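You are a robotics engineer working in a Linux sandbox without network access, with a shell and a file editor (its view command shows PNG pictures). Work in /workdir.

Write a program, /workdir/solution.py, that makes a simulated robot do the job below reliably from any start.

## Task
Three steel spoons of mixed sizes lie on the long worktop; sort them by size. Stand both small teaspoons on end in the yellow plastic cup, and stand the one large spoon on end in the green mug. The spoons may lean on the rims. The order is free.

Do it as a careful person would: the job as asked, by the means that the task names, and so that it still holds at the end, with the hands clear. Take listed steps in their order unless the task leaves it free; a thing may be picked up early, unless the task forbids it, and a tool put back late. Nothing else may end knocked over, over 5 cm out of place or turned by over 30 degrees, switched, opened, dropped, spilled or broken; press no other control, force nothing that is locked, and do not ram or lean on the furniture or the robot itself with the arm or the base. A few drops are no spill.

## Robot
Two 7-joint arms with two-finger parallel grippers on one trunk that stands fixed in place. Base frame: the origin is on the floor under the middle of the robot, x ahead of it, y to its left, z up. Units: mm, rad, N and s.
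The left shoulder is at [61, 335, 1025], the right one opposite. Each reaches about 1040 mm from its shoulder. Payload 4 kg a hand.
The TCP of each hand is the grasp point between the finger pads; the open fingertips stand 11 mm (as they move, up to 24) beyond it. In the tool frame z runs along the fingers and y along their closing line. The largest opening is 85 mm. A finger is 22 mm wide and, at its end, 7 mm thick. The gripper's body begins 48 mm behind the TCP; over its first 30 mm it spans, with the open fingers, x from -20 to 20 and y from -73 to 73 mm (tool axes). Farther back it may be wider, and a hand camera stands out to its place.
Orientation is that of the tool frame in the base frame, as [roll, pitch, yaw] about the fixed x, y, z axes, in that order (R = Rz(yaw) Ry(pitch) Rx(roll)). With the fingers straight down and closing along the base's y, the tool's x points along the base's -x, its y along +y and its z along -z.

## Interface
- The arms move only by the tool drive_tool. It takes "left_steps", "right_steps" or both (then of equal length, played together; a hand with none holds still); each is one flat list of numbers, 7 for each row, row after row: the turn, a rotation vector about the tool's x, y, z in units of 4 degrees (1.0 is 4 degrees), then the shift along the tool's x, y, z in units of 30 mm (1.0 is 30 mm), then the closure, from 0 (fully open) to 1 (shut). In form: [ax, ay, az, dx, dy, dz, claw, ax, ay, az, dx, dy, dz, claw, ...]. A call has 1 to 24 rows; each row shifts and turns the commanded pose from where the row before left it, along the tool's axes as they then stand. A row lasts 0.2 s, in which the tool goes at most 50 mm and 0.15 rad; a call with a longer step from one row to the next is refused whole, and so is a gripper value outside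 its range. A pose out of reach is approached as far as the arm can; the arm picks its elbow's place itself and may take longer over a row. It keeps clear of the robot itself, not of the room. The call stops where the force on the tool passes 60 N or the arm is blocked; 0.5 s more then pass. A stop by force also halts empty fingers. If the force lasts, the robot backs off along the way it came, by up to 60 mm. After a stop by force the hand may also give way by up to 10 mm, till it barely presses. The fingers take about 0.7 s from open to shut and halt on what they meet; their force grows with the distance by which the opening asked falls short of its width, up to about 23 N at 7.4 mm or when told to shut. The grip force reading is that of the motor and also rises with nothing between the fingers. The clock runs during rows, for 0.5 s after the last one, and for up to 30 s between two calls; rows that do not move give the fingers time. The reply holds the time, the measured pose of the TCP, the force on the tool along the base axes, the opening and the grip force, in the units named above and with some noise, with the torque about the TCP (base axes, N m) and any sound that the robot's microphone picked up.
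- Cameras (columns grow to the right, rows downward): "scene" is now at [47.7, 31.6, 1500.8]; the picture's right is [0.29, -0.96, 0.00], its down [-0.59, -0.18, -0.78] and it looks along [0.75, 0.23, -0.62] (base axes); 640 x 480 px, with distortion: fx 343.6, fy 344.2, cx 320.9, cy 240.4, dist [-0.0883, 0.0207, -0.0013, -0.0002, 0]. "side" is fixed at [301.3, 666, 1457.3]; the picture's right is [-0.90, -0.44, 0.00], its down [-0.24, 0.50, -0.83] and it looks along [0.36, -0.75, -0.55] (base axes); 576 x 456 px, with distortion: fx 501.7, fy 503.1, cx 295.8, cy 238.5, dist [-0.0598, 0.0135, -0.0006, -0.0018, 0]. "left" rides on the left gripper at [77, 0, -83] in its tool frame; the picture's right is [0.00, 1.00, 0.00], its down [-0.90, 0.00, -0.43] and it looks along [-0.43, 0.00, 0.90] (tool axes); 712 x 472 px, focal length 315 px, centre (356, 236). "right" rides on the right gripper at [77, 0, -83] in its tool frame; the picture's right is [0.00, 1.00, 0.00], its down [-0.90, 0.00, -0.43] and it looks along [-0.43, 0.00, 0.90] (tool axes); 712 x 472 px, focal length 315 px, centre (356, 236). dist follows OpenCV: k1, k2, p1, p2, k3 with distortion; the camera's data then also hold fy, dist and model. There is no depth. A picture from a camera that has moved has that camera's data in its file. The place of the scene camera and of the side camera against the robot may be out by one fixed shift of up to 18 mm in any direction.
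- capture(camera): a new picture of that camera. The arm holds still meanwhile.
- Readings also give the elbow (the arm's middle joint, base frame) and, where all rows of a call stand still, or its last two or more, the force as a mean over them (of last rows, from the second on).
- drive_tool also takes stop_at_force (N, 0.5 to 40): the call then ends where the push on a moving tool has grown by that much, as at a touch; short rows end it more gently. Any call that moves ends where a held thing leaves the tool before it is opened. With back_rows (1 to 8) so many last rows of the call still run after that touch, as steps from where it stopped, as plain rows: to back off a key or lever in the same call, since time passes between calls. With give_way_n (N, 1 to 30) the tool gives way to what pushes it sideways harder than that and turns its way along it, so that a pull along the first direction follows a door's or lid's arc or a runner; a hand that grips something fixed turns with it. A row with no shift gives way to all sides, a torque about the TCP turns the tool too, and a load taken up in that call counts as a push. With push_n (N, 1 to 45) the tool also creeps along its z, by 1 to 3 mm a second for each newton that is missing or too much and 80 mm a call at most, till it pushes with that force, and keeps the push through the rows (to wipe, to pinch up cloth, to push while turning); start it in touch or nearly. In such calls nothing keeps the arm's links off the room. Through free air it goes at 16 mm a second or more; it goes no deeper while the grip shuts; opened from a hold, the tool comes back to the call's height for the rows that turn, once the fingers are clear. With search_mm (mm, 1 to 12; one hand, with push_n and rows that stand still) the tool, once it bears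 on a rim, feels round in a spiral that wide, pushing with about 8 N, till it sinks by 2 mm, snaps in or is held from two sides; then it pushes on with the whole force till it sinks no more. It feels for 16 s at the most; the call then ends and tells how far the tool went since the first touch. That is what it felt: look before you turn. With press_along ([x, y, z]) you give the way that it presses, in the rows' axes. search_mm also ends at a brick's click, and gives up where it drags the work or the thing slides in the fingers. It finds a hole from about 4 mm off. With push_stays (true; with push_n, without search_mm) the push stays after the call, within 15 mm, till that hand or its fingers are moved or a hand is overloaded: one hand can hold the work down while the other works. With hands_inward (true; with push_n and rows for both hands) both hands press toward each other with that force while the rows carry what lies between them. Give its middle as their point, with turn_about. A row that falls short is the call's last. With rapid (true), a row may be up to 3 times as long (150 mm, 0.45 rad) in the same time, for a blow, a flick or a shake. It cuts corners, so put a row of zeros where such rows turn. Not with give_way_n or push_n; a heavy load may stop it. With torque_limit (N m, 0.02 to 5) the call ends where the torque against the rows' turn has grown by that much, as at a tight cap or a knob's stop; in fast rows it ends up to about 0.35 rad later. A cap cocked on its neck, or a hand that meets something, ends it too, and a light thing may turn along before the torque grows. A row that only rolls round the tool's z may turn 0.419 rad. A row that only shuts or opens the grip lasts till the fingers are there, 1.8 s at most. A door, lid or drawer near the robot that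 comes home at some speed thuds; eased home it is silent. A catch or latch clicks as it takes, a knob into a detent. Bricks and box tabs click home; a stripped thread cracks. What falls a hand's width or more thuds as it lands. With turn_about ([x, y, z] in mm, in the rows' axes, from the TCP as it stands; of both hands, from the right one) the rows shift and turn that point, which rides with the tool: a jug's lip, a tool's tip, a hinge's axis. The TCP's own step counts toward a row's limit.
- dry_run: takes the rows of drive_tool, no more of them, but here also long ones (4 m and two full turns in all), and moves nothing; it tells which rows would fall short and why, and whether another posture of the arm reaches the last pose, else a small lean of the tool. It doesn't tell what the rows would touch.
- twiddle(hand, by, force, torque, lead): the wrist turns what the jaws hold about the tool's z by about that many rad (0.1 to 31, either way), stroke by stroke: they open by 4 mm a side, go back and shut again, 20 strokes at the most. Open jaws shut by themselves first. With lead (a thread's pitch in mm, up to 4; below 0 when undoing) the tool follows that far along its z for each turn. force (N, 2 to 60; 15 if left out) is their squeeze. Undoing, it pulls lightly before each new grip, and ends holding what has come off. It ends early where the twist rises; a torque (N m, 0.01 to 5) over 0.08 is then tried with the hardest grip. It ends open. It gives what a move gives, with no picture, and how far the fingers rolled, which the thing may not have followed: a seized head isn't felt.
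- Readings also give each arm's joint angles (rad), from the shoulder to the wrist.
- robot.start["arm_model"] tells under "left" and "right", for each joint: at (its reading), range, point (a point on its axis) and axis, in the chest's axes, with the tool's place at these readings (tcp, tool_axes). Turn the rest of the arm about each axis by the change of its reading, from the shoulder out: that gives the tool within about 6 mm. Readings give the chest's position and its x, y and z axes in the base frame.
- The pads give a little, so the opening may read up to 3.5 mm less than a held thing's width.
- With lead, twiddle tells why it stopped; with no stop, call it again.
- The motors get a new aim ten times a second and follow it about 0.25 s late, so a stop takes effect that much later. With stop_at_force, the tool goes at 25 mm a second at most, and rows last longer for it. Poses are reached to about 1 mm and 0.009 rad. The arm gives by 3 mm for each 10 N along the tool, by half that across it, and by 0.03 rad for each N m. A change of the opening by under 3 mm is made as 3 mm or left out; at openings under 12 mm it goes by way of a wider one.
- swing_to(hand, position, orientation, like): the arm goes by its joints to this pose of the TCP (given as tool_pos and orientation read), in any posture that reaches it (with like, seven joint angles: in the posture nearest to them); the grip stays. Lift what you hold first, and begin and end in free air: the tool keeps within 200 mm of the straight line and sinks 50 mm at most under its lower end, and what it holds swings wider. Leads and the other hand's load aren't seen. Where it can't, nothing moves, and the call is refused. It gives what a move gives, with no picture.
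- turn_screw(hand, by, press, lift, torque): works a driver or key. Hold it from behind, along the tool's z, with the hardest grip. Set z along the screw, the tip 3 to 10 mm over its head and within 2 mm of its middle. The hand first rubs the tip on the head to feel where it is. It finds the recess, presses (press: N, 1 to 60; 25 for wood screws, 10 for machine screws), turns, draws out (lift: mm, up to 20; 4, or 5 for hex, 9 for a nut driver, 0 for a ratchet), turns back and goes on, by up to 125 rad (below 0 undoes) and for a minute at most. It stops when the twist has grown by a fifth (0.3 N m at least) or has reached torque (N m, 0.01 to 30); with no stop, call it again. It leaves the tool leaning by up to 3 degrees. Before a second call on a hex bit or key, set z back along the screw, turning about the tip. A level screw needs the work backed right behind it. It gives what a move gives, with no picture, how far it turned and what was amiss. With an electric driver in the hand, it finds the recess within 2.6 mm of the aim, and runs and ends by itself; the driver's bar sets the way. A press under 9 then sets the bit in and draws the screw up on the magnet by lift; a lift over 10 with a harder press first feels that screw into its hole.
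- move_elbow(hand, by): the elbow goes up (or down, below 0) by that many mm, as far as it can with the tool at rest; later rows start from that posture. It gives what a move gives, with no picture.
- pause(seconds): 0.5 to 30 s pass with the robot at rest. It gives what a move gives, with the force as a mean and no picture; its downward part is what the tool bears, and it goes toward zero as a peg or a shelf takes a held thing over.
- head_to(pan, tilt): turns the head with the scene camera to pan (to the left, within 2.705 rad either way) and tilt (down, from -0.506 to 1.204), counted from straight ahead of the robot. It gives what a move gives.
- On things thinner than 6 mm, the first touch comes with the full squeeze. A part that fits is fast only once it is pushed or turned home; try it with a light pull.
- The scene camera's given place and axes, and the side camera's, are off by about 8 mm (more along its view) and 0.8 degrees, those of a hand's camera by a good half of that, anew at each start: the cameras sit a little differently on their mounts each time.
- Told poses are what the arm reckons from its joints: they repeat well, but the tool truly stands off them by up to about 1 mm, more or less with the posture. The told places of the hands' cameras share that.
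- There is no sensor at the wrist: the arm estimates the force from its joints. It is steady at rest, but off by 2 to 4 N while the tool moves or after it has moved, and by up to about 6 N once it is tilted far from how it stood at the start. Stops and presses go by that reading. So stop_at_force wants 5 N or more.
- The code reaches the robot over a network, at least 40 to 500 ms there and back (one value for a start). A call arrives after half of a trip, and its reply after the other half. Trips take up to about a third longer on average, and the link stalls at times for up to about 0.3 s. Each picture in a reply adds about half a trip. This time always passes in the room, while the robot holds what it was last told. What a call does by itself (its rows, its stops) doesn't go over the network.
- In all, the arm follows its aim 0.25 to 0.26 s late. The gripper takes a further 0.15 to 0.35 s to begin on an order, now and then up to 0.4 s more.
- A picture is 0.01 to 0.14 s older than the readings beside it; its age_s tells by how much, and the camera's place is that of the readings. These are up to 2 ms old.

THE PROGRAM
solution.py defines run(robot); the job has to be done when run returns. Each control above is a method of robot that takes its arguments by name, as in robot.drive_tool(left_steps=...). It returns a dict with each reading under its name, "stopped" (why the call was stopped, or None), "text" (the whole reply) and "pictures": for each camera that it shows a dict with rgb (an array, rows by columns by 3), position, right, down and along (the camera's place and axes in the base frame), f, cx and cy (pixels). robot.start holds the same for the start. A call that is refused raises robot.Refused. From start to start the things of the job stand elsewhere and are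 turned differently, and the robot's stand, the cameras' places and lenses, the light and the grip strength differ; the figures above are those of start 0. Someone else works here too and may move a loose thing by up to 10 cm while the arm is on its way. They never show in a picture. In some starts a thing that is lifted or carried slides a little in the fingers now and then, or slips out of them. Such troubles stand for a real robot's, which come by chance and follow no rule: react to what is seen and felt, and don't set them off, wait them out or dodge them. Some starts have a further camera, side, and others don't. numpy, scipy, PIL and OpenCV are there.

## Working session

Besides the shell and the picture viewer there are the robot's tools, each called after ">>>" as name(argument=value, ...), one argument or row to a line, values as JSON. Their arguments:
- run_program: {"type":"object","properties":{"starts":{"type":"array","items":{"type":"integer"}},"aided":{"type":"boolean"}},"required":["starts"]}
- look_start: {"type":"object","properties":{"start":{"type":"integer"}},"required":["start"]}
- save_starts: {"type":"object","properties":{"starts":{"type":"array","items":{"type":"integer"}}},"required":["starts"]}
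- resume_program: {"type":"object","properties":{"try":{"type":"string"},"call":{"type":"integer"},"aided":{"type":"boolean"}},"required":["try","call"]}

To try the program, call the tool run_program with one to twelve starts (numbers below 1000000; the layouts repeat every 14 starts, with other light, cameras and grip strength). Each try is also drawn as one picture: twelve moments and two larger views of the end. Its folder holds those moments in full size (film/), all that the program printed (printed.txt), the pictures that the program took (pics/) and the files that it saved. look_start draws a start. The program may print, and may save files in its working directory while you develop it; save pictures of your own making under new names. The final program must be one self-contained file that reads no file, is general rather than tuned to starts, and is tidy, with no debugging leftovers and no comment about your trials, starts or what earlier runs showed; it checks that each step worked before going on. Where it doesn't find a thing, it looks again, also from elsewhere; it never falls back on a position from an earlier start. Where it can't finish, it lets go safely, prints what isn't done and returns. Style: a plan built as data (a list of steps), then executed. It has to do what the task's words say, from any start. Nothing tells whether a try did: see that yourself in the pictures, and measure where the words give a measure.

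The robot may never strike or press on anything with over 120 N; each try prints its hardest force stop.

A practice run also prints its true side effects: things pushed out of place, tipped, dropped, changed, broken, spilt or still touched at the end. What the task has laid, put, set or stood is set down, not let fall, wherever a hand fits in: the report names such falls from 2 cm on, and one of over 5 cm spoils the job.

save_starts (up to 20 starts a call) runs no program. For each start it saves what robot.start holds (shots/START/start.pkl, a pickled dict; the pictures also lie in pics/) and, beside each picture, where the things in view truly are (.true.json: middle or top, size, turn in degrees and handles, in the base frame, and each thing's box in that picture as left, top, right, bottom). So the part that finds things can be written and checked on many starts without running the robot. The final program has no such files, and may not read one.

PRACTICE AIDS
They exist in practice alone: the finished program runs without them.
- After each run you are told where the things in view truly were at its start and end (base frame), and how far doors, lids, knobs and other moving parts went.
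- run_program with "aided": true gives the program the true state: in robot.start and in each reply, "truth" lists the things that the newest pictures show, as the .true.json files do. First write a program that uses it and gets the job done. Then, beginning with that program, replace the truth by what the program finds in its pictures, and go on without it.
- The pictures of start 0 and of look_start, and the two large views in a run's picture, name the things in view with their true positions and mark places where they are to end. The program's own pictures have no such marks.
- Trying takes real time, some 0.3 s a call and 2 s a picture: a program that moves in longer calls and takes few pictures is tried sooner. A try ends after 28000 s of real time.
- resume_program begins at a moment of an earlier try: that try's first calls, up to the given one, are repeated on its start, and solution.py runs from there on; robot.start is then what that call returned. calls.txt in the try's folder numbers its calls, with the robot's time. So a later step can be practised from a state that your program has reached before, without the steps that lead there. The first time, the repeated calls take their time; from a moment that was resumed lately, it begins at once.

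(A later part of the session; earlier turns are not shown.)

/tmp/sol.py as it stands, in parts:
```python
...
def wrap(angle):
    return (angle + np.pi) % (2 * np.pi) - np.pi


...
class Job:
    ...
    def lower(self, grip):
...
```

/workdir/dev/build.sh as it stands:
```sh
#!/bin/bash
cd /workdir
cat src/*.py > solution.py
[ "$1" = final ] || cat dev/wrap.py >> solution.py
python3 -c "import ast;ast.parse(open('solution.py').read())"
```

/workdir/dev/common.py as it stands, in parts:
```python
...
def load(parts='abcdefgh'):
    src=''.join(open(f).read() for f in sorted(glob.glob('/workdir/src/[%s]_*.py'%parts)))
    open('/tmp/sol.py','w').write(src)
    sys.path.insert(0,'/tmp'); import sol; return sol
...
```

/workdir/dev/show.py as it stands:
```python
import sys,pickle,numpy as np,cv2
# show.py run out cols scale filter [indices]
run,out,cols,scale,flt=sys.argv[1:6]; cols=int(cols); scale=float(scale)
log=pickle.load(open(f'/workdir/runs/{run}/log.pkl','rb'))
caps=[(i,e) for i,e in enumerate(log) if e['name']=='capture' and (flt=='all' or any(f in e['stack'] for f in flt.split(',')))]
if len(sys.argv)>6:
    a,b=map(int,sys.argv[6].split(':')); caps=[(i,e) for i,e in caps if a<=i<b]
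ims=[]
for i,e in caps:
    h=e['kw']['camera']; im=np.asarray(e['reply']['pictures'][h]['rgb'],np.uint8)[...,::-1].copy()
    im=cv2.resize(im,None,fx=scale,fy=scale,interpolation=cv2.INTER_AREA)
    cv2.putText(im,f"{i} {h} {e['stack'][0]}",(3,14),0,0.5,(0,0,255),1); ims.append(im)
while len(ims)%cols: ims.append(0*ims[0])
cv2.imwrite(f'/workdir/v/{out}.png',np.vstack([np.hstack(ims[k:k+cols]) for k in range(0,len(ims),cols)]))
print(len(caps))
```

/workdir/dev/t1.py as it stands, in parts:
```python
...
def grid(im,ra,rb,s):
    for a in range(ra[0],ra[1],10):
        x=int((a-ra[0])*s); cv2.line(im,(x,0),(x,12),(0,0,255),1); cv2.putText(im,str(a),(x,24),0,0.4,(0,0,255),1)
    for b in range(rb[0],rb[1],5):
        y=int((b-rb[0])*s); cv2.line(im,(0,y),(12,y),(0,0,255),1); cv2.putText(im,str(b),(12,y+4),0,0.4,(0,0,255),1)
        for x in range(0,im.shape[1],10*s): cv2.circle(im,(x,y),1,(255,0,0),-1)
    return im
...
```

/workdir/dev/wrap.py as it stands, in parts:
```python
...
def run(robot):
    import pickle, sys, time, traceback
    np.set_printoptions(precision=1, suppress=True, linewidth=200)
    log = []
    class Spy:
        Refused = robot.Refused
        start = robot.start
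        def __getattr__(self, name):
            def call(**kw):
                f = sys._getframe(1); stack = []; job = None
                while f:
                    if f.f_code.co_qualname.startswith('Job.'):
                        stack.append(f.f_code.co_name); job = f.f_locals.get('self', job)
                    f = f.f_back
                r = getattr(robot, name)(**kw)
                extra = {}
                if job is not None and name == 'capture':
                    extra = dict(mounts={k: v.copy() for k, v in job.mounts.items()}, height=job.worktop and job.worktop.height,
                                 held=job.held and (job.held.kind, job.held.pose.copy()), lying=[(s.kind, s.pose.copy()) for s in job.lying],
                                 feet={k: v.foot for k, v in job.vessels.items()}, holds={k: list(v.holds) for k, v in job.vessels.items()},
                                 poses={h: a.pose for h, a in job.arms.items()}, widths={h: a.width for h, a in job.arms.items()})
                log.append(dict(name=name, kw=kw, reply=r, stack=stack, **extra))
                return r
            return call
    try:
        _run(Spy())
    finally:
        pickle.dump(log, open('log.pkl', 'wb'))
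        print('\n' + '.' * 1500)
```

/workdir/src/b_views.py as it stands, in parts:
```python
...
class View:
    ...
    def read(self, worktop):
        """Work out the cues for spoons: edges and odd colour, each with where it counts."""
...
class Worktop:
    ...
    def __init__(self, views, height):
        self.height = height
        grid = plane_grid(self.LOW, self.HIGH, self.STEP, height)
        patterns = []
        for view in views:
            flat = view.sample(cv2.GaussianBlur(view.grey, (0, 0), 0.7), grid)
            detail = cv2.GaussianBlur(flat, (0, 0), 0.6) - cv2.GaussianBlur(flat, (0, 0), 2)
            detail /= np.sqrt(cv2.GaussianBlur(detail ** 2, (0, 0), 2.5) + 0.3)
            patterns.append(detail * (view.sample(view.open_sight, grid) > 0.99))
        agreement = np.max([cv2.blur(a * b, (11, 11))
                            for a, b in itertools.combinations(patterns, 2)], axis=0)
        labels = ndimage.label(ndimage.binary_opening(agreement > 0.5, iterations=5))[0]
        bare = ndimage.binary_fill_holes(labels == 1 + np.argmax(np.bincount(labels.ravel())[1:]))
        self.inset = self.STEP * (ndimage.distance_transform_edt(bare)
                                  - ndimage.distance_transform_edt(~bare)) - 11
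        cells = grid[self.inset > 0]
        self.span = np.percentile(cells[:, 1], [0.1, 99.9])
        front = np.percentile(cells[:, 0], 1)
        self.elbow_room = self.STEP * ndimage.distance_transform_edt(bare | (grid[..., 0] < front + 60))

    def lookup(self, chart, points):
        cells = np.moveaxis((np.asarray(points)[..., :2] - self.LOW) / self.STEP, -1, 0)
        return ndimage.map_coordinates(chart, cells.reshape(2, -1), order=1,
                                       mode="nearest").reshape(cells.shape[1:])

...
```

View /workdir/v/a.png

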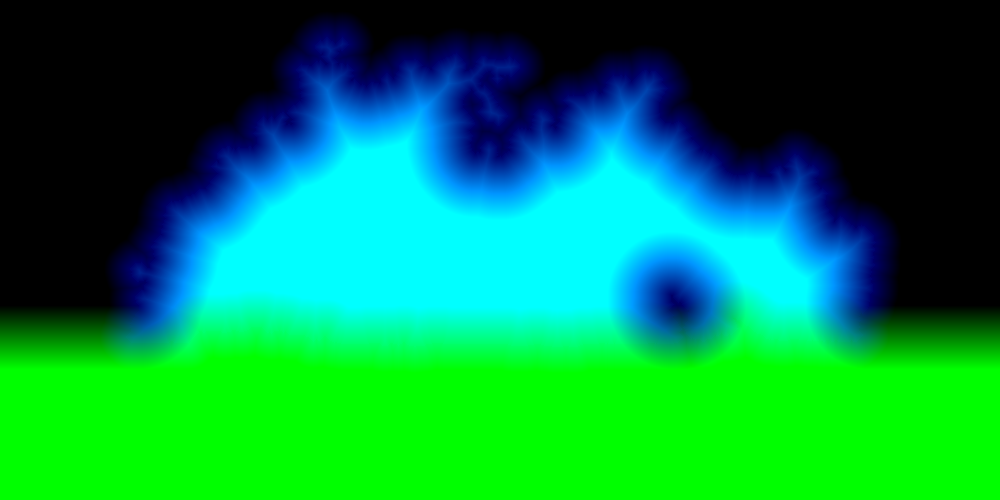

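```bash
cd /workdir; python3 - <<'E'
p='src/b_views.py'; s=open(p).read()
old=s[s.index("        bare = ndimage.binary_fill_holes(labels"):s.index("    def lookup")]
new='''        bare = labels == 1 + np.argmax(np.bincount(labels.ravel())[1:])
        near_front = grid[..., 0] < np.percentile(grid[bare][:, 0], 1) + 60
        bare = ndimage.binary_fill_holes(bare | near_front & ndimage.binary_closing(bare, np.ones((1, 125))))
        self.inset = self.STEP * (ndimage.distance_transform_edt(bare)
                                  - ndimage.distance_transform_edt(~bare)) - 11
        self.span = np.percentile(grid[self.inset > 0][:, 1], [0.1, 99.9])
        self.elbow_room = self.STEP * ndimage.distance_transform_edt(bare | near_front)

'''
open(p,'w').write(s.replace(old,new))
E
python3 dev/t8.py; cat dev/t6.py; python3 dev/t6.py 0 14; dev/build.sh
```

```text
0 [-690.  734.] | tea l [20  0] ways 5 | tea l [0 0] shift [0 0] 32 0s | tea l [20  0] ways 5 | lar r [-18   0] shift [ -30 -120] 16 0s | lar r [20  0] ways 5
1 [-690.  718.] | tea r [20  0] ways 5 | tea l [0 0] shift [0 0] -64 0s | tea l [20  0] ways 5 | lar r [-18   0] shift [ -60 -160] 16 0s | lar r [20  0] ways 5
2 [-684.  684.] | tea l [20  0] ways 5 | tea r [20  0] ways 5 | lar r [-18   8] shift [-30   0] 16 0s | lar l [20  0] ways 5
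3 [-688.  726.] | tea l [20  0] ways 5 | tea r [20  0] ways 5 | lar r [20  0] ways 5
4 [-638.  736.] | tea l [20  0] ways 5 | tea r [20  0] ways 5 | lar l [0 0] shift [-30   0] 0 0s | lar l [20  0] ways 5
5 [-736.  746.] | tea r [20  0] ways 5 | tea l [-9  0] shift [-30 120] -48 0s | tea l [20  0] ways 5 | lar r [20  0] ways 5
6 [-734.  726.] | tea l [-9  0] shift [-30   0] 80 0s | tea l [20  0] ways 5 | tea r [-9  0] shift [-60   0] -80 0s | tea r [20  0] ways 5 | lar r [20  0] ways 5
7 [-688.  728.] | tea l [20  0] ways 5 | tea r [-18   0] shift [-90   0] -64 0s | tea r [20  0] ways 5 | lar r [20  0] ways 5
8 [-686.  738.] | tea l [20  0] ways 5 | tea r [0 0] shift [0 0] -64 0s | tea r [20  0] ways 5 | lar r [0 0] shift [0 0] 32 0s | lar r [20  0] ways 5
9 [-638.  744.] | tea r [20  0] ways 5 | tea l [0 0] shift [0 0] 48 0s | tea l [20  0] ways 5 | lar l [20  0] ways 5
10 [-640.  728.] | tea l [20  0] ways 5 | tea l [-9  0] shift [0 0] -96 0s | tea l [20  0] ways 5 | lar l [0 8] shift [-30   0] 16 0s | lar l [20  0] ways 5
11 [-730.  716.] | tea l [0 0] shift [0 0] -96 0s | tea l [20  0] ways 5 | tea r [0 0] shift [0 0] 64 0s | tea r [20  0] ways 5 | lar r [20  0] ways 5
12 [-640.  732.] | tea l [0 0] shift [0 0] -64 0s | tea l [20  0] ways 5 | tea r [0 0] shift [0 0] -64 0s | tea r [20  0] ways 5 | lar l [20  0] ways 5
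13 [-690.  740.] | tea r [20  0] ways 5 | tea l [0 0] shift [0 0] 64 0s | tea l [20  0] ways 5 | lar l [-36   0] shift [-30   0] -16 0s | lar r [20  0] ways 5
from t4 import *
for i in range(int(sys.argv[1]),int(sys.argv[2])):
    views,mounts,truth=survey(S,i); z,m=cal[i]; mounts.update(m); t0=time.time()
    w=S.Worktop(views,z); [v.read(w) for v in views]; f=S.find_spoons(views,w,(500,-750),(1100,750)); t1=time.time()
    xs=w.LOW[0]+2*np.argmax(w.bare[:,350:650],axis=0); ys=w.LOW[1]+2*np.argmax(w.bare[190:270],axis=1)
    print(i,'%.1fs'%(t1-t0),'edge',np.median(xs),'wall',np.median(ys),' | '.join(f'{s.kind[:3]} {s.score:.2f} '+(str(match(s,truth)[1].round(1)) if match(s,truth)[0] else 'FP'+str(s.at(.5)[:2].round())) for s in f[:6]))Traceback (most recent call last):
  File "/workdir/dev/t6.py", line 5, in <module>
    xs=w.LOW[0]+2*np.argmax(w.bare[:,350:650],axis=0); ys=w.LOW[1]+2*np.argmax(w.bare[190:270],axis=1)
                            ^^^^^^
AttributeError: 'Worktop' object has no attribute 'bare'
```

```bash
cd /workdir; sed -i "/xs=w.LOW/d; s/'edge',np.median(xs),'wall',np.median(ys),//" dev/t6.py; python3 dev/t6.py 0 14; python3 - <<'E'
p='dev/wrap.py'; s=open(p).read()
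s=s.replace("print('\\n' + '.' * 1500)","print(' ' * 1500)")
open(p,'w').write(s)
E
dev/build.sh
```

```text
0 8.7s lar 1.04 [-1.8 -0.   0.6] | tea 1.01 [-1.2 -1.2  0.3] | tea 0.92 [-1.7  0.2  0.5] | lar 0.59 FP[1038.  263.]
1 7.9s lar 0.92 [ 0.3 -0.6  1. ] | tea 0.91 [-0.6  0.1 -0.5] | tea 0.79 [ 0.5  0.  -0.4]
2 8.7s lar 0.87 [ 0.4 -1.5  0.6] | tea 0.82 [ 1.3 -1.   0.3] | tea 0.72 [-0.2  1.  -0.3] | lar 0.59 FP[ 670. -100.]
3 8.2s lar 0.92 [-0.4  0.4 -0.6] | tea 0.82 [ 2.1 -1.  -0.5] | tea 0.81 [ 0.3 -1.1  0.2]
4 7.7s tea 0.86 [-0.9 -0.3  0.5] | lar 0.85 [ 1.7 -0.3  0.9] | tea 0.85 [ 0.1 -0.6  1.1]
5 6.9s lar 0.92 [ 0.8 -0.4  0. ] | tea 0.85 [-0.1 -0.6 -0.3] | tea 0.85 [0.5 0.  0.1]
6 8.9s lar 0.92 [ 2.4 -0.5  0.1] | tea 0.85 [-0.8 -0.3  0.1] | tea 0.71 [0.4 0.6 0.5]
7 7.6s lar 0.93 [-0.5  0.3 -0.5] | tea 0.93 [ 1.1 -0.5  0.8] | tea 0.83 [ 1.  -0.1 -0.1] | lar 0.57 FP[951. 467.]
8 8.0s lar 0.89 [-0.5  0.4  0.1] | tea 0.83 [ 0.4 -1.2  0.3] | tea 0.83 [-0.2  0.3  0.4] | tea 0.60 FP[1017.  298.]
9 8.6s lar 0.84 [ 1.7 -0.2 -0.4] | tea 0.76 [ 1.7 -0.2  0.3]
10 7.9s lar 0.90 [ 1.5 -1.   0.9] | tea 0.82 [ 1.4  0.9 -0. ] | tea 0.77 [ 1.3 -1.   0.8]
11 7.9s lar 0.94 [ 0.7 -0.5 -0.6] | tea 0.83 [0.9 0.6 0.3] | tea 0.66 [ 0.2 -0.8 -0.4] | tea 0.61 FP[1018.  248.]
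12 7.1s tea 0.92 [-0.9 -0.8  0.7] | tea 0.91 [-0.5 -0.6  0.3] | lar 0.89 [1.9 0.6 0.5]
13 7.1s tea 0.94 [1.8 0.5 0.2] | lar 0.92 [-0.   0.5 -0.1] | tea 0.83 [-0.2 -1.1  0.4] | lar 0.55 FP[949. 470.]
```

>>> run_program(
  starts=[2,3,4,5,6,7],
  aided=true,
)

```text
start 2: the program crashed; ended at 225 s after 87 calls; force stops 0; side effects: none; picture: runs/008_start2/film.png
truly, at the start (base frame, mm): teaspoon middle [786.0, 224.0, 797.0], turned -81.0 degrees; plastic cup middle [944.0, 14.0, 840.0], turned 75.0 degrees; spoon middle [770.0, 20.0, 799.0], turned -90.0 degrees; mug middle [811.0, -202.0, 837.0], turned -139.0 degrees; teaspoon middle [690.0, -75.0, 797.0], turned 94.0 degrees
truly, at the end (base frame, mm): teaspoon middle [961.0, 8.0, 859.0], turned 161.0 degrees; plastic cup middle [944.0, 14.0, 840.0], turned 75.0 degrees; spoon middle [770.0, 20.0, 799.0], turned -90.0 degrees; mug middle [811.0, -202.0, 837.0], turned -139.0 degrees; teaspoon middle [689.0, -86.0, 797.0], turned 94.0 degrees
truly, parts that move: top drawer slides from 0 (shut) to 400 (open) mm: 0 at the start, 0 to 0 on the way, 0 at the end; middle drawer slides from 0 (shut) to 400 (open) mm: 0 at the start, 0 to 0 on the way, 0 at the end; kitchen scale tare button slides from 0 (shut) to 2 (open) mm: -0 at the start, -0 to -0 on the way, -0 at the end; filter cupboard door turns from 0 (shut) to 88 (open) degrees: 0 at the start, 0 to 0 on the way, 0 at the end
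 799.] ['carry', 'lower'] [20. -0.]
AIM 70 0.98 [ 0.2 -3.7  0. ]
AIM 18 0.97 [-0.5  1.6  0. ]
TAKE 3.7 8.4
HOLD 8.4 0.49 [-1.1  0.7  0.1] [-0.  -1.9 -0.5]
CARRY 0 25
TROUBLE the right arm was stopped: stopped in row 3 (right hand): the held thing left the tool; the commanded pose is now the measured one 0.0
SURVEY [('large spoon', array([769.,  19., 803.]), np.float64(0.81))]
                                                                                                                                                                                                                                                                                                                                                                                                                                                                                                                                                                                                                                                                                                                                                                                                                                                                                                                                                                                                                                                                                                                                                                                                                                                                                                                                                                                                                                                                                                                                                            
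Traceback (most recent call last):
  File "solution.py", line 973, in run
    _run(Spy())
    ~~~~^^^^^^^
  File "solution.py", line 943, in run
    job.stand(kind)
    ~~~~~~~~~^^^^^^
  File "solution.py", line 918, in stand
    grip, steps = self.handling(kind)
                  ~~~~~~~~~~~~~^^^^^^
  File "solution.py", line 913, in handling
    raise Trouble("no grip")
<run_path>.Trouble: no grip

start 3: the program ran to its end; ended at 333 s after 140 calls; force stops 0; side effects: none; picture: runs/008_start3/film.png
truly, at the start (base frame, mm): teaspoon middle [737.0, 180.0, 797.0], turned -16.0 degrees; plastic cup middle [885.0, 14.0, 840.0], turned -6.0 degrees; spoon middle [767.0, -127.0, 799.0], turned 52.0 degrees; mug middle [978.0, -160.0, 837.0], turned -156.0 degrees; teaspoon middle [711.0, -323.0, 797.0], turned -49.0 degrees
truly, at the end (base frame, mm): teaspoon middle [903.0, 6.0, 860.0], turned 159.0 degrees; plastic cup middle [885.0, 14.0, 840.0], turned -6.0 degrees; spoon middle [1019.0, -144.0, 873.0], turned -168.0 degrees; mug middle [978.0, -160.0, 837.0], turned -156.0 degrees; teaspoon middle [900.0, 18.0, 859.0], turned -165.0 degrees
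truly, parts that move: top drawer slides from 0 (shut) to 400 (open) mm: 0 at the start, 0 to 0 on the way, 0 at the end; kitchen scale tare button slides from 0 (shut) to 2 (open) mm: -0 at the start, -0 to -0 on the way, -0 at the end; filter cupboard door turns from 0 (shut) to 88 (open) degrees: 0 at the start, 0 to 0 on the way, 0 at the end; kettle lid turns from 0 (shut) to 82 (open) degrees: -0 at the start, -0 to -0 on the way, -0 at the end
LOWER 0.5 -21.0 [ 0.4  1.   0.2  1.1 -1.2  0.1 -2. ]
PLAN teaspoon right [ 711. -325.  800.] ['carry', 'lower'] [20. -0.]
AIM 70 0.94 [-1.2  2.   0. ]
AIM 18 1.01 [ 0.5 -0.5  0. ]
TAKE 2.7 8.4
HOLD 8.4 0.56 [-1.6  1.6 -0.9] [ 0.   0.  -0.5]
CARRY 0 25
HOLD 8.0 0.57 [-0.7  0.7 -2.6] [0.  0.3 0.2]
VESSEL [-0.3 -0.7  0. ]
LOWER 0.7 23.0 [ 0.4  1.   0.1  1.1 -0.7  0.1 -2.5]
PLAN large spoon right [ 766. -127.  804.] ['carry', 'lower'] [20. -0.]
AIM 70 1.23 [0.4 1.2 0. ]
AIM 18 1.18 [-0.4 -2.7  0. ]
TAKE 2.4 9.7
HOLD 9.7 0.61 [ 0.9  0.3 -1.1] [-0.   0.  -0.2]
TROUBLE no way to the vessel was found 9.7
SURVEY [('large spoon', array([ 764., -130.,  804.]), np.float64(0.9))]
PLAN large spoon right [ 764. -130.  804.] ['carry', 'lower'] [20. -0.]
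AIM 70 1.15 [-0.4 -0.6  0. ]
AIM 18 1.21 [ 0.8 -0.   0. ]
TAKE 2.5 9.7
HOLD 9.7 0.59 [-1.6  0.2 -0. ] [-0.  -1.   0.2]
CARRY 0 29
HOLD 9.2 0.57 [-1.7 -0.3 -1.8] [0.  2.6 0.1]
VESSEL [ 2.4 -5.3  0. ]
LOWER 0.6 11.0 [ 0.1  1.2 -0.4  0.6  0.7  0.4  2.8]

start 4: the program ran to its end; ended at 376 s after 155 calls; force stops 0; side effects: none; picture: runs/008_start4/film.png
truly, at the start (base frame, mm): teaspoon middle [730.0, 437.0, 797.0], turned -64.0 degrees; plastic cup middle [825.0, 125.0, 840.0], turned 44.0 degrees; spoon middle [709.0, 84.0, 799.0], turned -88.0 degrees; mug middle [823.0, -183.0, 837.0], turned 17.0 degrees; teaspoon middle [709.0, -318.0, 797.0], turned 106.0 degrees
truly, at the end (base frame, mm): teaspoon middle [837.0, 122.0, 857.0], turned 173.0 degrees; plastic cup middle [825.0, 125.0, 840.0], turned 44.0 degrees; spoon middle [829.0, -202.0, 873.0], turned 151.0 degrees; mug middle [823.0, -183.0, 837.0], turned 17.0 degrees; teaspoon middle [841.0, 136.0, 860.0], turned -146.0 degrees
truly, parts that move: kettle switch turns from 0 (shut) to 14 (open) degrees: 0 at the start, 0 to 0 on the way, 0 at the end; corner cupboard door turns from 0 (shut) to 80 (open) degrees: 0 at the start, 0 to 0 on the way, 0 at the end; kitchen scale tare button slides from 0 (shut) to 2 (open) mm: -0 at the start, -0 to -0 on the way, -0 at the end; top drawer slides from 0 (shut) to 400 (open) mm: 0 at the start, 0 to 0 on the way, 0 at the end; middle drawer slides from 0 (shut) to 400 (open) mm: 0 at the start, 0 to 0 on the way, 0 at the end; filter cupboard door turns from 0 (shut) to 88 (open) degrees: 0 at the start, 0 to 0 on the way, 0 at the end; kettle lid turns from 0 (shut) to 82 (open) degrees: -0 at the start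, -0 to -0 on the way, -0 at the end
ESSEL [-1.2  1.1  0. ]
LOWER 0.7 31.0 [ 0.5  1.  -0.1  1.1  0.6  0.1  2.6]
PLAN teaspoon left [730. 436. 800.] ['carry', 'lower'] [20. -0.]
AIM 70 1.06 [ 0.  -0.1  0. ]
AIM 18 1.11 [ 0.2 -0.3  0. ]
TAKE 3.2 8.1
HOLD 8.1 0.5 [-0.6 -0.4 -6.5] [-0.  -4.8 -0. ]
CARRY 0 28
HOLD 8.1 0.59 [ 0.9 -0.4 -1. ] [-0.   2.8  0.4]
VESSEL [-0.   0.8  0. ]
LOWER 0.8 -15.0 [ 0.4  0.8  0.2  1.5  0.4 -0.2  2.6]
PLAN large spoon left [709.  82. 804.] ['shift'] [ 0. -0.]
AIM 70 1.06 [-1.   0.6  0. ]
AIM 18 1.2 [0.6 0.  0. ]
TAKE 2.9 6.3
HOLD 6.3 0.45 [-0.  -1.  -0.1] [0.  0.7 0.1]
SHIFT 0 [708.  83. 804.] [678.  83. 804.] 0.0
HOLD 6.3 0.46 [-0.1 -1.1  0.2] [-0.   0.6  0.1]
AIM 70 1.06 [0. 0. 0.]
PLAN large spoon left [678.  83. 804.] ['carry', 'lower'] [20. -0.]
AIM 70 0.98 [0.4 0.7 0. ]
AIM 18 1.02 [-0.3 -1.2  0. ]
TAKE 3.2 9.6
HOLD 9.6 0.55 [-1.1 -0.6 -0.3] [ 0.  -0.1  0.6]
CARRY 0 28
HOLD 9.6 0.65 [-1.6 -0.1 -3.6] [ 0.  -1.7  1.1]
VESSEL [0.2 1.3 0. ]
LOWER 0.8 -35.0 [ 0.5  1.1 -0.2  0.9  0.6  0.2  2.7]

start 5: the program ran to its end; ended at 289 s after 125 calls; force stops 0; side effects: none; picture: runs/008_start5/film.png
truly, at the start (base frame, mm): teaspoon middle [773.0, 146.0, 797.0], turned 126.0 degrees; plastic cup middle [941.0, -42.0, 840.0], turned -172.0 degrees; spoon middle [755.0, -92.0, 799.0], turned 77.0 degrees; mug middle [881.0, -210.0, 837.0], turned -96.0 degrees; teaspoon middle [756.0, -420.0, 797.0], turned -95.0 degrees
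truly, at the end (base frame, mm): teaspoon middle [953.0, -46.0, 857.0], turned 171.0 degrees; plastic cup middle [941.0, -42.0, 840.0], turned -172.0 degrees; spoon middle [910.0, -189.0, 873.0], turned -169.0 degrees; mug middle [881.0, -210.0, 837.0], turned -96.0 degrees; teaspoon middle [959.0, -35.0, 860.0], turned -159.0 degrees
truly, parts that move: corner cupboard door turns from 0 (shut) to 80 (open) degrees: 0 at the start, 0 to 0 on the way, 0 at the end; filter cupboard door turns from 0 (shut) to 88 (open) degrees: 0 at the start, 0 to 0 on the way, 0 at the end; kitchen scale tare button slides from 0 (shut) to 2 (open) mm: -0 at the start, -0 to -0 on the way, -0 at the end; top drawer slides from 0 (shut) to 400 (open) mm: 0 at the start, 0 to 0 on the way, 0 at the end; middle drawer slides from 0 (shut) to 400 (open) mm: 0 at the start, 0 to 0 on the way, 0 at the end
0.4 1.1 0. ]
LOWER 0.5 18.0 [ 0.4  1.1  0.2  0.8 -0.6  0.2 -2.7]
PLAN teaspoon left [774. 146. 800.] ['shift'] [-9.  0.]
AIM 70 1.02 [-0.6  0.2  0. ]
AIM 18 1.17 [-0.7  0.4  0. ]
TAKE 3.5 6.1
HOLD 6.1 0.3 [-1.4  0.2 -4.1] [ 0.  -3.3 -0.1]
SHIFT 0 [773. 147. 800.] [743. 267. 800.] -48.0
HOLD 6.1 0.31 [ 0.7  0.2 -4.4] [ 0.  -1.9 -0. ]
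AIM 70 0.82 [-2.  -1.8  0. ]
PLAN teaspoon left [743. 267. 800.] ['carry', 'lower'] [20. -0.]
AIM 70 1.1 [ 0.9 -2.1  0. ]
AIM 18 1.14 [-0.5 -0.4  0. ]
TAKE 3.2 8.4
HOLD 8.4 0.52 [ 4.   1.2 -2.3] [ 0.   4.3 -1.4]
CARRY 0 22
HOLD 8.4 0.5 [ 3.2  1.  -1.4] [ 0.   4.1 -1.4]
VESSEL [-0.8 -0.1  0. ]
LOWER 1.2 -23.0 [ 0.5  1.2  0.2  0.6 -0.5  0.3 -2.9]
PLAN large spoon right [756. -92. 804.] ['carry', 'lower'] [20. -0.]
AIM 70 1.2 [0.8 1.6 0. ]
AIM 18 1.2 [-0.3 -0.   0. ]
TAKE 2.8 9.7
HOLD 9.7 0.7 [-2.3 -0.6 -1. ] [ 0.  -1.7  0.5]
CARRY 0 26
HOLD 9.7 0.52 [-1.7 -0.4 -2.5] [ 0.  -0.8  0.2]
VESSEL [ 1.2 -1.1  0. ]
LOWER 0.6 10.0 [ 0.2  0.9  0.   1.3  0.6 -0.   2.5]

start 6: the program crashed; ended at 533 s after 195 calls; force stops 0; side effects: teaspoon on the floor; picture: runs/008_start6/film.png
truly, at the start (base frame, mm): teaspoon middle [782.0, 295.0, 797.0], turned -163.0 degrees; plastic cup middle [855.0, 18.0, 840.0], turned -163.0 degrees; spoon middle [733.0, 8.0, 799.0], turned 65.0 degrees; mug middle [896.0, -270.0, 837.0], turned 157.0 degrees; teaspoon middle [801.0, -486.0, 797.0], turned 148.0 degrees
truly, at the end (base frame, mm): teaspoon middle [270.0, 183.0, 8.0], turned 143.0 degrees; plastic cup middle [855.0, 18.0, 840.0], turned -163.0 degrees; spoon middle [733.0, 8.0, 799.0], turned 65.0 degrees; mug middle [896.0, -270.0, 837.0], turned 157.0 degrees; teaspoon middle [873.0, 26.0, 860.0], turned -165.0 degrees
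truly, parts that move: top drawer slides from 0 (shut) to 400 (open) mm: 0 at the start, 0 to 0 on the way, 0 at the end; middle drawer slides from 0 (shut) to 400 (open) mm: 0 at the start, 0 to 0 on the way, 0 at the end; kettle switch turns from 0 (shut) to 14 (open) degrees: 0 at the start, 0 to 0 on the way, 0 at the end; corner cupboard door turns from 0 (shut) to 80 (open) degrees: 0 at the start, 0 to 0 on the way, 0 at the end; kitchen scale tare button slides from 0 (shut) to 2 (open) mm: -0 at the start, -0 to -0 on the way, -0 at the end
345. 801.] ['carry', 'lower'] [20. -0.]
AIM 70 1.08 [-0.3 -2.7  0. ]
AIM 18 1.07 [0.1 1.3 0. ]
TAKE 2.4 8.4
HOLD 8.4 0.47 [ 4.5  0.2 -0.3] [ 0.   4.8 -1.6]
CARRY 0 27
TROUBLE the left arm was stopped: stopped in row 10 (left hand): the held thing left the tool; the commanded pose is now the measured one 0.0
SURVEY [('large spoon', array([734.,   9., 804.]), np.float64(0.89))]
                                                                                                                                                                                                                                                                                                                                                                                                                                                                                                                                                                                                                                                                                                                                                                                                                                                                                                                                                                                                                                                                                                                                                                                                                                                                                                                                                                                                                                                                                                                        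                                    
Traceback (most recent call last):
  File "solution.py", line 973, in run
    _run(Spy())
    ~~~~^^^^^^^
  File "solution.py", line 943, in run
    job.stand(kind)
    ~~~~~~~~~^^^^^^
  File "solution.py", line 918, in stand
    grip, steps = self.handling(kind)
                  ~~~~~~~~~~~~~^^^^^^
  File "solution.py", line 913, in handling
    raise Trouble("no grip")
<run_path>.Trouble: no grip

start 7: the program ran to its end; ended at 433 s after 199 calls; force stops 0; side effects: none; picture: runs/008_start7/film.png
truly, at the start (base frame, mm): teaspoon middle [691.0, 372.0, 797.0], turned -72.0 degrees; plastic cup middle [840.0, 60.0, 840.0], turned 85.0 degrees; spoon middle [708.0, -37.0, 799.0], turned 48.0 degrees; mug middle [821.0, -238.0, 837.0], turned -175.0 degrees; teaspoon middle [823.0, -383.0, 797.0], turned 148.0 degrees
truly, at the end (base frame, mm): teaspoon middle [853.0, 60.0, 856.0], turned 147.0 degrees; plastic cup middle [840.0, 60.0, 840.0], turned 85.0 degrees; spoon middle [866.0, -236.0, 873.0], turned -177.0 degrees; mug middle [821.0, -238.0, 837.0], turned -175.0 degrees; teaspoon middle [848.0, 61.0, 860.0], turned -123.0 degrees
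truly, parts that move: top drawer slides from 0 (shut) to 400 (open) mm: 0 at the start, 0 to 0 on the way, 0 at the end; middle drawer slides from 0 (shut) to 400 (open) mm: 0 at the start, 0 to 0 on the way, 0 at the end; kitchen scale tare button slides from 0 (shut) to 2 (open) mm: -0 at the start, -0 to -0 on the way, -0 at the end; kettle switch turns from 0 (shut) to 14 (open) degrees: 0 at the start, 0 to 0 on the way, 0 at the end; kettle lid turns from 0 (shut) to 82 (open) degrees: -0 at the start, -0 to -0 on the way, -0 at the end; corner cupboard door turns from 0 (shut) to 80 (open) degrees: 0 at the start, 0 to 0 on the way, 0 at the end; filter cupboard door turns from 0 (shut) to 88 (open) degrees: 0 at the start, 0 to 0 on the way, 0 at the end
lower'] [20. -0.]
AIM 70 1.05 [ 1.3 -1.9  0. ]
AIM 18 1.06 [-0.4  0.1  0. ]
TAKE 2.4 8.5
HOLD 8.5 0.51 [-0.  -1.8  0.9] [ 0.  -0.3  1.3]
CARRY 0 28
HOLD 2.3 0.27 [ 4.4 -0.6 -2.5] [  0.  -11.    0.5]
VESSEL [0.  0.2 0. ]
LOWER 0.7 27.0 [ 0.4  1.  -0.1  1.2  0.6  0.   2.6]
PLAN large spoon right [708. -37. 804.] ['carry', 'lower'] [20. -0.]
AIM 70 1.13 [0.3 0.9 0. ]
AIM 18 1.17 [-0.  -0.6  0. ]
TAKE 2.3 9.6
HOLD 9.6 0.6 [ 0.   1.  -0.9] [-0.  -0.7 -0.3]
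CARRY 0 29
TROUBLE the right arm was stopped: stopped in row 4 (right hand): the held thing left the tool; the commanded pose is now the measured one 0.0
SURVEY [('large spoon', array([699., -42., 804.]), np.float64(0.87))]
PLAN large spoon right [699. -42. 804.] ['carry', 'lower'] [20. -0.]
AIM 70 1.07 [-1.  -0.6  0. ]
AIM 18 1.04 [1.2 0.5 0. ]
TAKE 2.2 9.6
HOLD 9.6 0.47 [-0.   0.5 -1.5] [ 0.  -0.  -0.6]
CARRY 0 29
HOLD 9.6 0.38 [ 0.7 -0.6 -1.6] [-0.   1.4 -1. ]
VESSEL [ 1.2 -2.   0. ]
LOWER 0.7 7.0 [ 0.3  0.8  0.3  1.5  0.8 -0.2  2.2]
```

```bash
cd /workdir; for s in 2 6 7; do echo == $s; cut -c1-170 runs/008_start$s/printed.txt | grep -v '^  ' | grep -v AIM; done; cat > dev/calls.py <<'E'
import sys,pickle,numpy as np
np.set_printoptions(precision=1,suppress=True,linewidth=200)
log=pickle.load(open(f'/workdir/runs/{sys.argv[1]}/log.pkl','rb'))
a,b=map(int,sys.argv[2].split(':')) if len(sys.argv)>2 else (0,9999)
for i,e in enumerate(log):
    if not a<=i<b: continue
    r=e['reply']; kw=e['kw']
    h=kw.get('hand') or kw.get('camera') or ('left' if 'left_steps' in kw else 'right')
    s=f"{i} {e['name'][:5]} {h[0]} {e['stack'][0] if e['stack'] else ''}"
    if h+'_tool_pos' in r: s+=f" t={r['clock']} n={len(kw.get(h+'_steps',[]))//7} p={np.round(r[h+'_tool_pos']).astype(int)} w={r[h+'_gripper_width']} g={r[h+'_gripper_force']} F={np.array(r[h+'_wrist_force'])}"
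    if r.get('stopped'): s+=' STOP '+r['stopped'][:70]
    if 'sound' in r.get('text','').lower() or 'heard' in r.get('text','').lower(): s+=' SOUND '+str([l for l in r['text'].split('\n') if 'sound' in l.lower() or 'heard' in l.lower()])
    print(s)
E
python3 dev/calls.py 008_start2 50:70
```

```text
== 2
SURVEY [('large spoon', array([769.,  20., 803.]), np.float64(0.86)), ('teaspoon', array([785., 222., 799.]), np.float64(0.81)), ('teaspoon', array([689., -75., 799.]), n
PLAN teaspoon left [785. 222. 799.] ['carry', 'lower'] [20. -0.]
TAKE 3.0 8.4
HOLD 8.4 0.61 [-0.  -0.9 -1.9] [-0.   0.6  1.5]
CARRY 0 26
HOLD 8.4 0.53 [ 1.3  1.8 -1.1] [ 0.   1.4 -1.9]
VESSEL [-1.1  1.   0. ]
LOWER 0.8 -20.0 [ 0.3  1.2 -0.2  0.8  0.6  0.2  2.8]
PLAN teaspoon right [689. -75. 799.] ['carry', 'lower'] [20. -0.]
TAKE 3.7 8.4
HOLD 8.4 0.49 [-1.1  0.7  0.1] [-0.  -1.9 -0.5]
CARRY 0 25
TROUBLE the right arm was stopped: stopped in row 3 (right hand): the held thing left the tool; the commanded pose is now the measured one 0.0
SURVEY [('large spoon', array([769.,  19., 803.]), np.float64(0.81))]
Traceback (most recent call last):
<run_path>.Trouble: no grip
== 6
SURVEY [('large spoon', array([734.,   9., 804.]), np.float64(0.9)), ('teaspoon', array([783., 295., 801.]), np.float64(0.85)), ('teaspoon', array([ 801., -487.,  801.]),
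PLAN teaspoon left [783. 295. 801.] ['shift'] [-9.  0.]
TROUBLE the spoon is no longer where it was 24.1
SURVEY [('large spoon', array([735.,  10., 804.]), np.float64(0.91)), ('teaspoon', array([ 801., -487.,  801.]), np.float64(0.75)), ('teaspoon', array([832., 339., 801.])
PLAN teaspoon right [ 801. -487.  801.] ['shift'] [-9.  0.]
TAKE 2.7 6.4
HOLD 6.4 0.33 [-1.1  0.4 -1.6] [-0.  -1.9 -1.8]
SHIFT 0 [ 800. -487.  801.] [ 740. -487.  801.] -80.0
HOLD 6.4 0.35 [-1.7  0.1 -5.3] [ 0.  -4.3 -2.2]
PLAN teaspoon right [ 740. -487.  801.] ['carry', 'lower'] [20. -0.]
TAKE 2.6 8.4
HOLD 8.4 0.62 [ 2.2  1.  -1.2] [-0.   3.5 -2.2]
CARRY 0 30
HOLD 8.4 0.48 [ 0.   0.2 -0.1] [-0.  -0.  -1.7]
VESSEL [0.  0.2 0. ]
LOWER 0.6 24.0 [ 0.4  1.  -0.   1.2  0.5  0.   2.6]
PLAN teaspoon left [832. 339. 801.] ['shift'] [-18.   0.]
TAKE 2.6 6.4
HOLD 6.4 0.2 [-4.6  0.  -2.3] [  0. -10.  -0.]
SHIFT 0 [832. 338. 801.] [742. 338. 801.] 80.0
TROUBLE the left arm was stopped: stopped in row 21 (left hand): the held thing left the tool; the commanded pose is now the measured one 0.0
SURVEY [('large spoon', array([734.,   9., 804.]), np.float64(0.9)), ('teaspoon', array([770., 343., 801.]), np.float64(0.79))]
PLAN teaspoon left [770. 343. 801.] ['shift'] [-9.  0.]
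TAKE 2.5 6.4
HOLD 6.4 0.26 [ 3.   0.4 -2.9] [ 0.  -1.  -0.3]
SHIFT 0 [772. 345. 801.] [742. 345. 801.] 32.0
HOLD 6.4 0.18 [4.1 1.  0.6] [ 0.  -2.6 -0.1]
PLAN teaspoon left [742. 345. 801.] ['carry', 'lower'] [20. -0.]
TAKE 2.4 8.4
HOLD 8.4 0.47 [ 4.5  0.2 -0.3] [ 0.   4.8 -1.6]
CARRY 0 27
TROUBLE the left arm was stopped: stopped in row 10 (left hand): the held thing left the tool; the commanded pose is now the measured one 0.0
SURVEY [('large spoon', array([734.,   9., 804.]), np.float64(0.89))]
Traceback (most recent call last):
<run_path>.Trouble: no grip
== 7
SURVEY [('teaspoon', array([691., 371., 801.]), np.float64(0.95)), ('large spoon', array([707., -38., 804.]), np.float64(0.93)), ('teaspoon', array([ 822., -382.,  801.])
PLAN teaspoon left [691. 371. 801.] ['carry', 'lower'] [20. -0.]
TAKE 2.6 8.5
HOLD 8.5 0.52 [-1.6  0.2 -1.9] [-0.   0.  -0.7]
CARRY 0 27
HOLD 8.1 0.51 [-1.8  0.6 -3.2] [0.  2.4 0.2]
VESSEL [-1.   0.5  0. ]
LOWER 0.7 -19.0 [ 0.4  0.9  0.1  1.4  0.5 -0.1  2.6]
PLAN teaspoon right [ 822. -382.  801.] ['shift'] [-18.   0.]
TAKE 2.4 6.4
HOLD 6.4 0.4 [ 1.6 -0.8  1.1] [ 0.   1.7 -0. ]
SHIFT 0 [ 822. -382.  801.] [ 732. -382.  801.] -64.0
HOLD 6.4 0.31 [ 1.3 -0.1  0.6] [-0.   1.5 -0.5]
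PLAN teaspoon right [ 732. -382.  801.] ['carry', 'lower'] [20. -0.]
TAKE 2.4 8.5
HOLD 6.8 0.61 [-10.2   0.1  -6.1] [-0.   6.5 -1.4]
CARRY 0 27
TROUBLE the right arm was stopped: stopped in row 1 (right hand): the held thing left the tool; the commanded pose is now the measured one 0.0
SURVEY [('large spoon', array([708., -37., 804.]), np.float64(0.91)), ('teaspoon', array([ 733., -390.,  801.]), np.float64(0.83))]
PLAN teaspoon right [ 733. -390.  801.] ['carry', 'lower'] [20. -0.]
TAKE 2.4 8.5
HOLD 8.5 0.51 [-0.  -1.8  0.9] [ 0.  -0.3  1.3]
CARRY 0 28
HOLD 2.3 0.27 [ 4.4 -0.6 -2.5] [  0.  -11.    0.5]
VESSEL [0.  0.2 0. ]
LOWER 0.7 27.0 [ 0.4  1.  -0.1  1.2  0.6  0.   2.6]
PLAN large spoon right [708. -37. 804.] ['carry', 'lower'] [20. -0.]
TAKE 2.3 9.6
HOLD 9.6 0.6 [ 0.   1.  -0.9] [-0.  -0.7 -0.3]
CARRY 0 29
TROUBLE the right arm was stopped: stopped in row 4 (right hand): the held thing left the tool; the commanded pose is now the measured one 0.0
SURVEY [('large spoon', array([699., -42., 804.]), np.float64(0.87))]
PLAN large spoon right [699. -42. 804.] ['carry', 'lower'] [20. -0.]
TAKE 2.2 9.6
HOLD 9.6 0.47 [-0.   0.5 -1.5] [ 0.  -0.  -0.6]
CARRY 0 29
HOLD 9.6 0.38 [ 0.7 -0.6 -1.6] [-0.   1.4 -1. ]
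VESSEL [ 1.2 -2.   0. ]
LOWER 0.7 7.0 [ 0.3  0.8  0.3  1.5  0.8 -0.2  2.2]
50 swing r travel t=145.6 n=0 p=[ 620 -136 1025] w=85.3 g=0.0 F=[ 0.5 -1.7  0.1]
51 drive r approach t=147.5 n=2 p=[ 620 -136 1025] w=23.9 g=0.0 F=[ 0.5 -1.7 -1.2]
52 drive r aim t=149.8 n=8 p=[ 675 -116  886] w=23.9 g=0.1 F=[-0.7 -2.3 -0.2]
53 captu r aim
54 drive r aim t=151.5 n=3 p=[ 692 -115  834] w=23.9 g=0.1 F=[-0.2 -1.1 -0.8]
55 captu r aim
56 drive r take t=153.3 n=3 p=[ 691 -113  820] w=23.9 g=0.1 F=[-0.1 -2.9  1.3]
57 drive r take t=155.6 n=8 p=[ 691 -114  816] w=23.9 g=0.0 F=[-1.5 -2.9  5. ]
58 drive r take t=157.1 n=2 p=[ 691 -114  816] w=8.4 g=37.3 F=[-1.  -2.2  5.4]
59 drive r take t=158.6 n=4 p=[ 691 -114  842] w=8.4 g=37.1 F=[ 0.6 -2.2 -1.8]
60 captu r check_hold
61 dry_r r carry
62 drive r carry t=160.7 n=24 p=[ 698 -110  878] w=0.0 g=28.3 F=[-0.4 -0.7 -0.5] STOP stopped in row 3 (right hand): the held thing left the tool; the comma
63 captu r stand
64 drive r stand t=162.6 n=2 p=[ 698 -110  878] w=23.9 g=0.0 F=[-0.5 -0.7 -0.4]
65 drive r stand t=165.1 n=9 p=[ 622 -137 1029] w=23.9 g=0.0 F=[ 0.4 -1.7 -1.4]
66 swing r travel t=169.1 n=0 p=[ 560 -370 1080] w=23.9 g=0.0 F=[-0.4 -1.2 -2.2]
67 swing l travel t=176.5 n=0 p=[ 660  400 1060] w=20.0 g=0.1 F=[-0.9  2.8  1.2]
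68 captu l survey
69 swing l travel t=179.6 n=0 p=[ 690  290 1050] w=20.0 g=0.0 F=[-0.1  0.4 -0.2]
```

View /workdir/runs/008_start6/film.png

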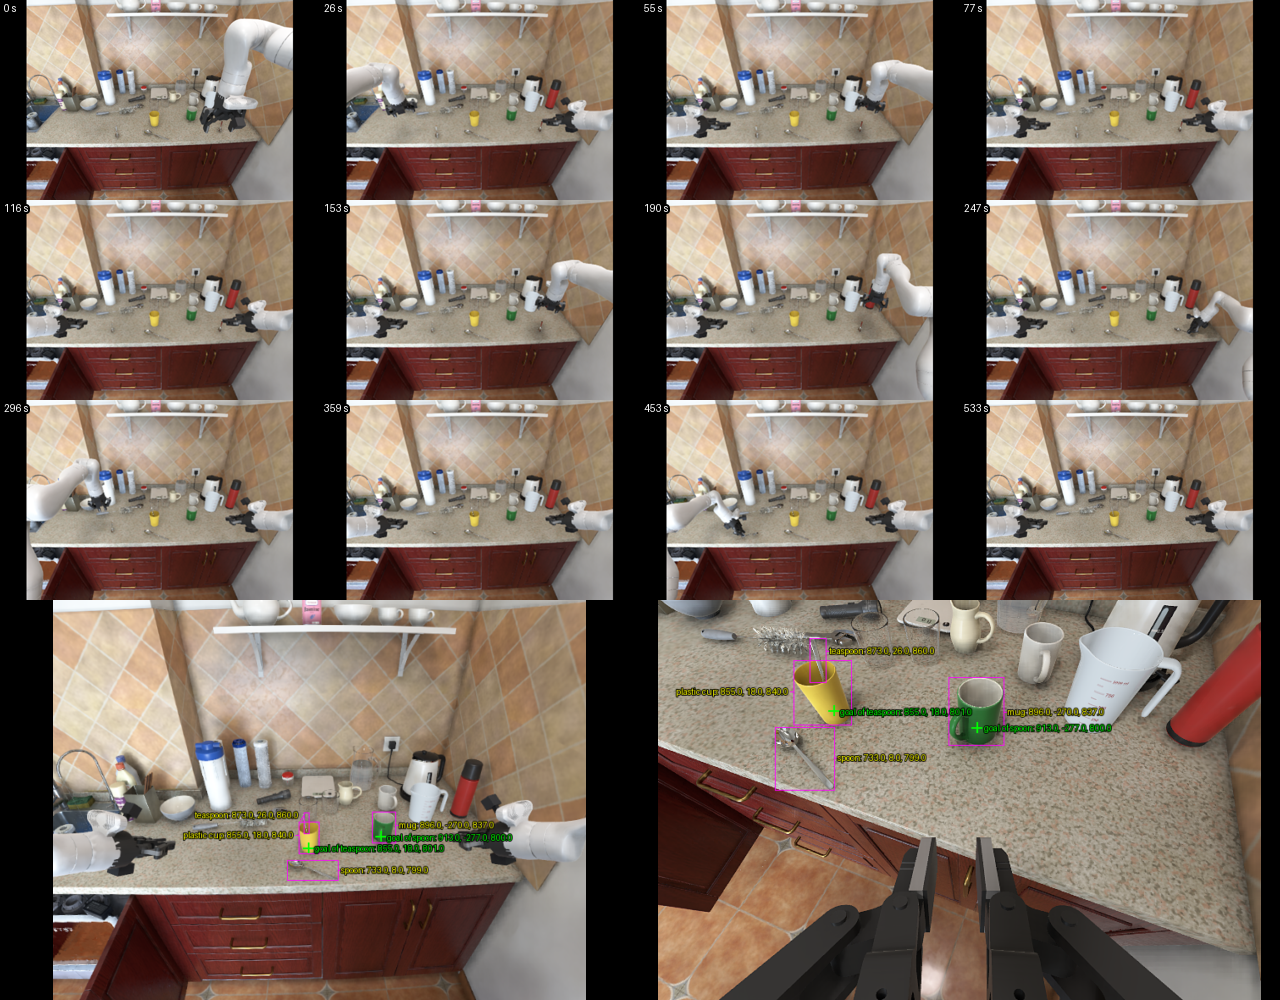

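```bash
cd /workdir; python3 dev/show.py 008_start7 a 4 0.6 check_hold; python3 dev/calls.py 008_start6 | grep -B3 -A1 STOP;  python3 dev/calls.py 008_start7 | grep -B4 STOP
```

```text
10
110 drive l take t=308.2 n=4 p=[822 335 845] w=6.4 g=39.9 F=[ 1.6 -1.4  0.2]
111 captu l check_hold
112 dry_r l shift
113 drive l shift t=314.3 n=24 p=[756 328 847] w=0.0 g=32.7 F=[ 1.7 -0.4  0.1] STOP stopped in row 21 (left hand): the held thing left the tool; the comma
114 captu l stand
--
167 drive l take t=460.9 n=4 p=[732 379 844] w=8.4 g=40.8 F=[ 1.3 -1.4 -0.6]
168 captu l check_hold
169 dry_r l carry
170 drive l carry t=464.8 n=24 p=[758 275 930] w=0.0 g=32.9 F=[ 0.8 -1.3  0.1] STOP stopped in row 10 (left hand): the held thing left the tool; the comma
171 captu l stand
78 drive r take t=184.3 n=2 p=[ 728 -418  816] w=8.5 g=23.4 F=[-1.6  0.1  4. ]
79 drive r take t=185.7 n=4 p=[ 728 -418  843] w=6.8 g=1.0 F=[-2.4  0.3  0.2]
80 captu r check_hold
81 dry_r r carry
82 drive r carry t=187.0 n=24 p=[ 728 -418  848] w=0.0 g=18.7 F=[-1.5 -0.7 -0.4] STOP stopped in row 1 (right hand): the held thing left the tool; the comma
--
142 drive r take t=312.9 n=2 p=[689 -57 816] w=9.6 g=24.0 F=[-2.5  0.1  4. ]
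143 drive r take t=314.3 n=4 p=[689 -58 844] w=9.6 g=24.3 F=[-1.5  0.1 -1.1]
144 captu r check_hold
145 dry_r r carry
146 drive r carry t=316.0 n=24 p=[695 -65 883] w=0.0 g=19.2 F=[-1.4 -0.4 -0.2] STOP stopped in row 4 (right hand): the held thing left the tool; the comma
```

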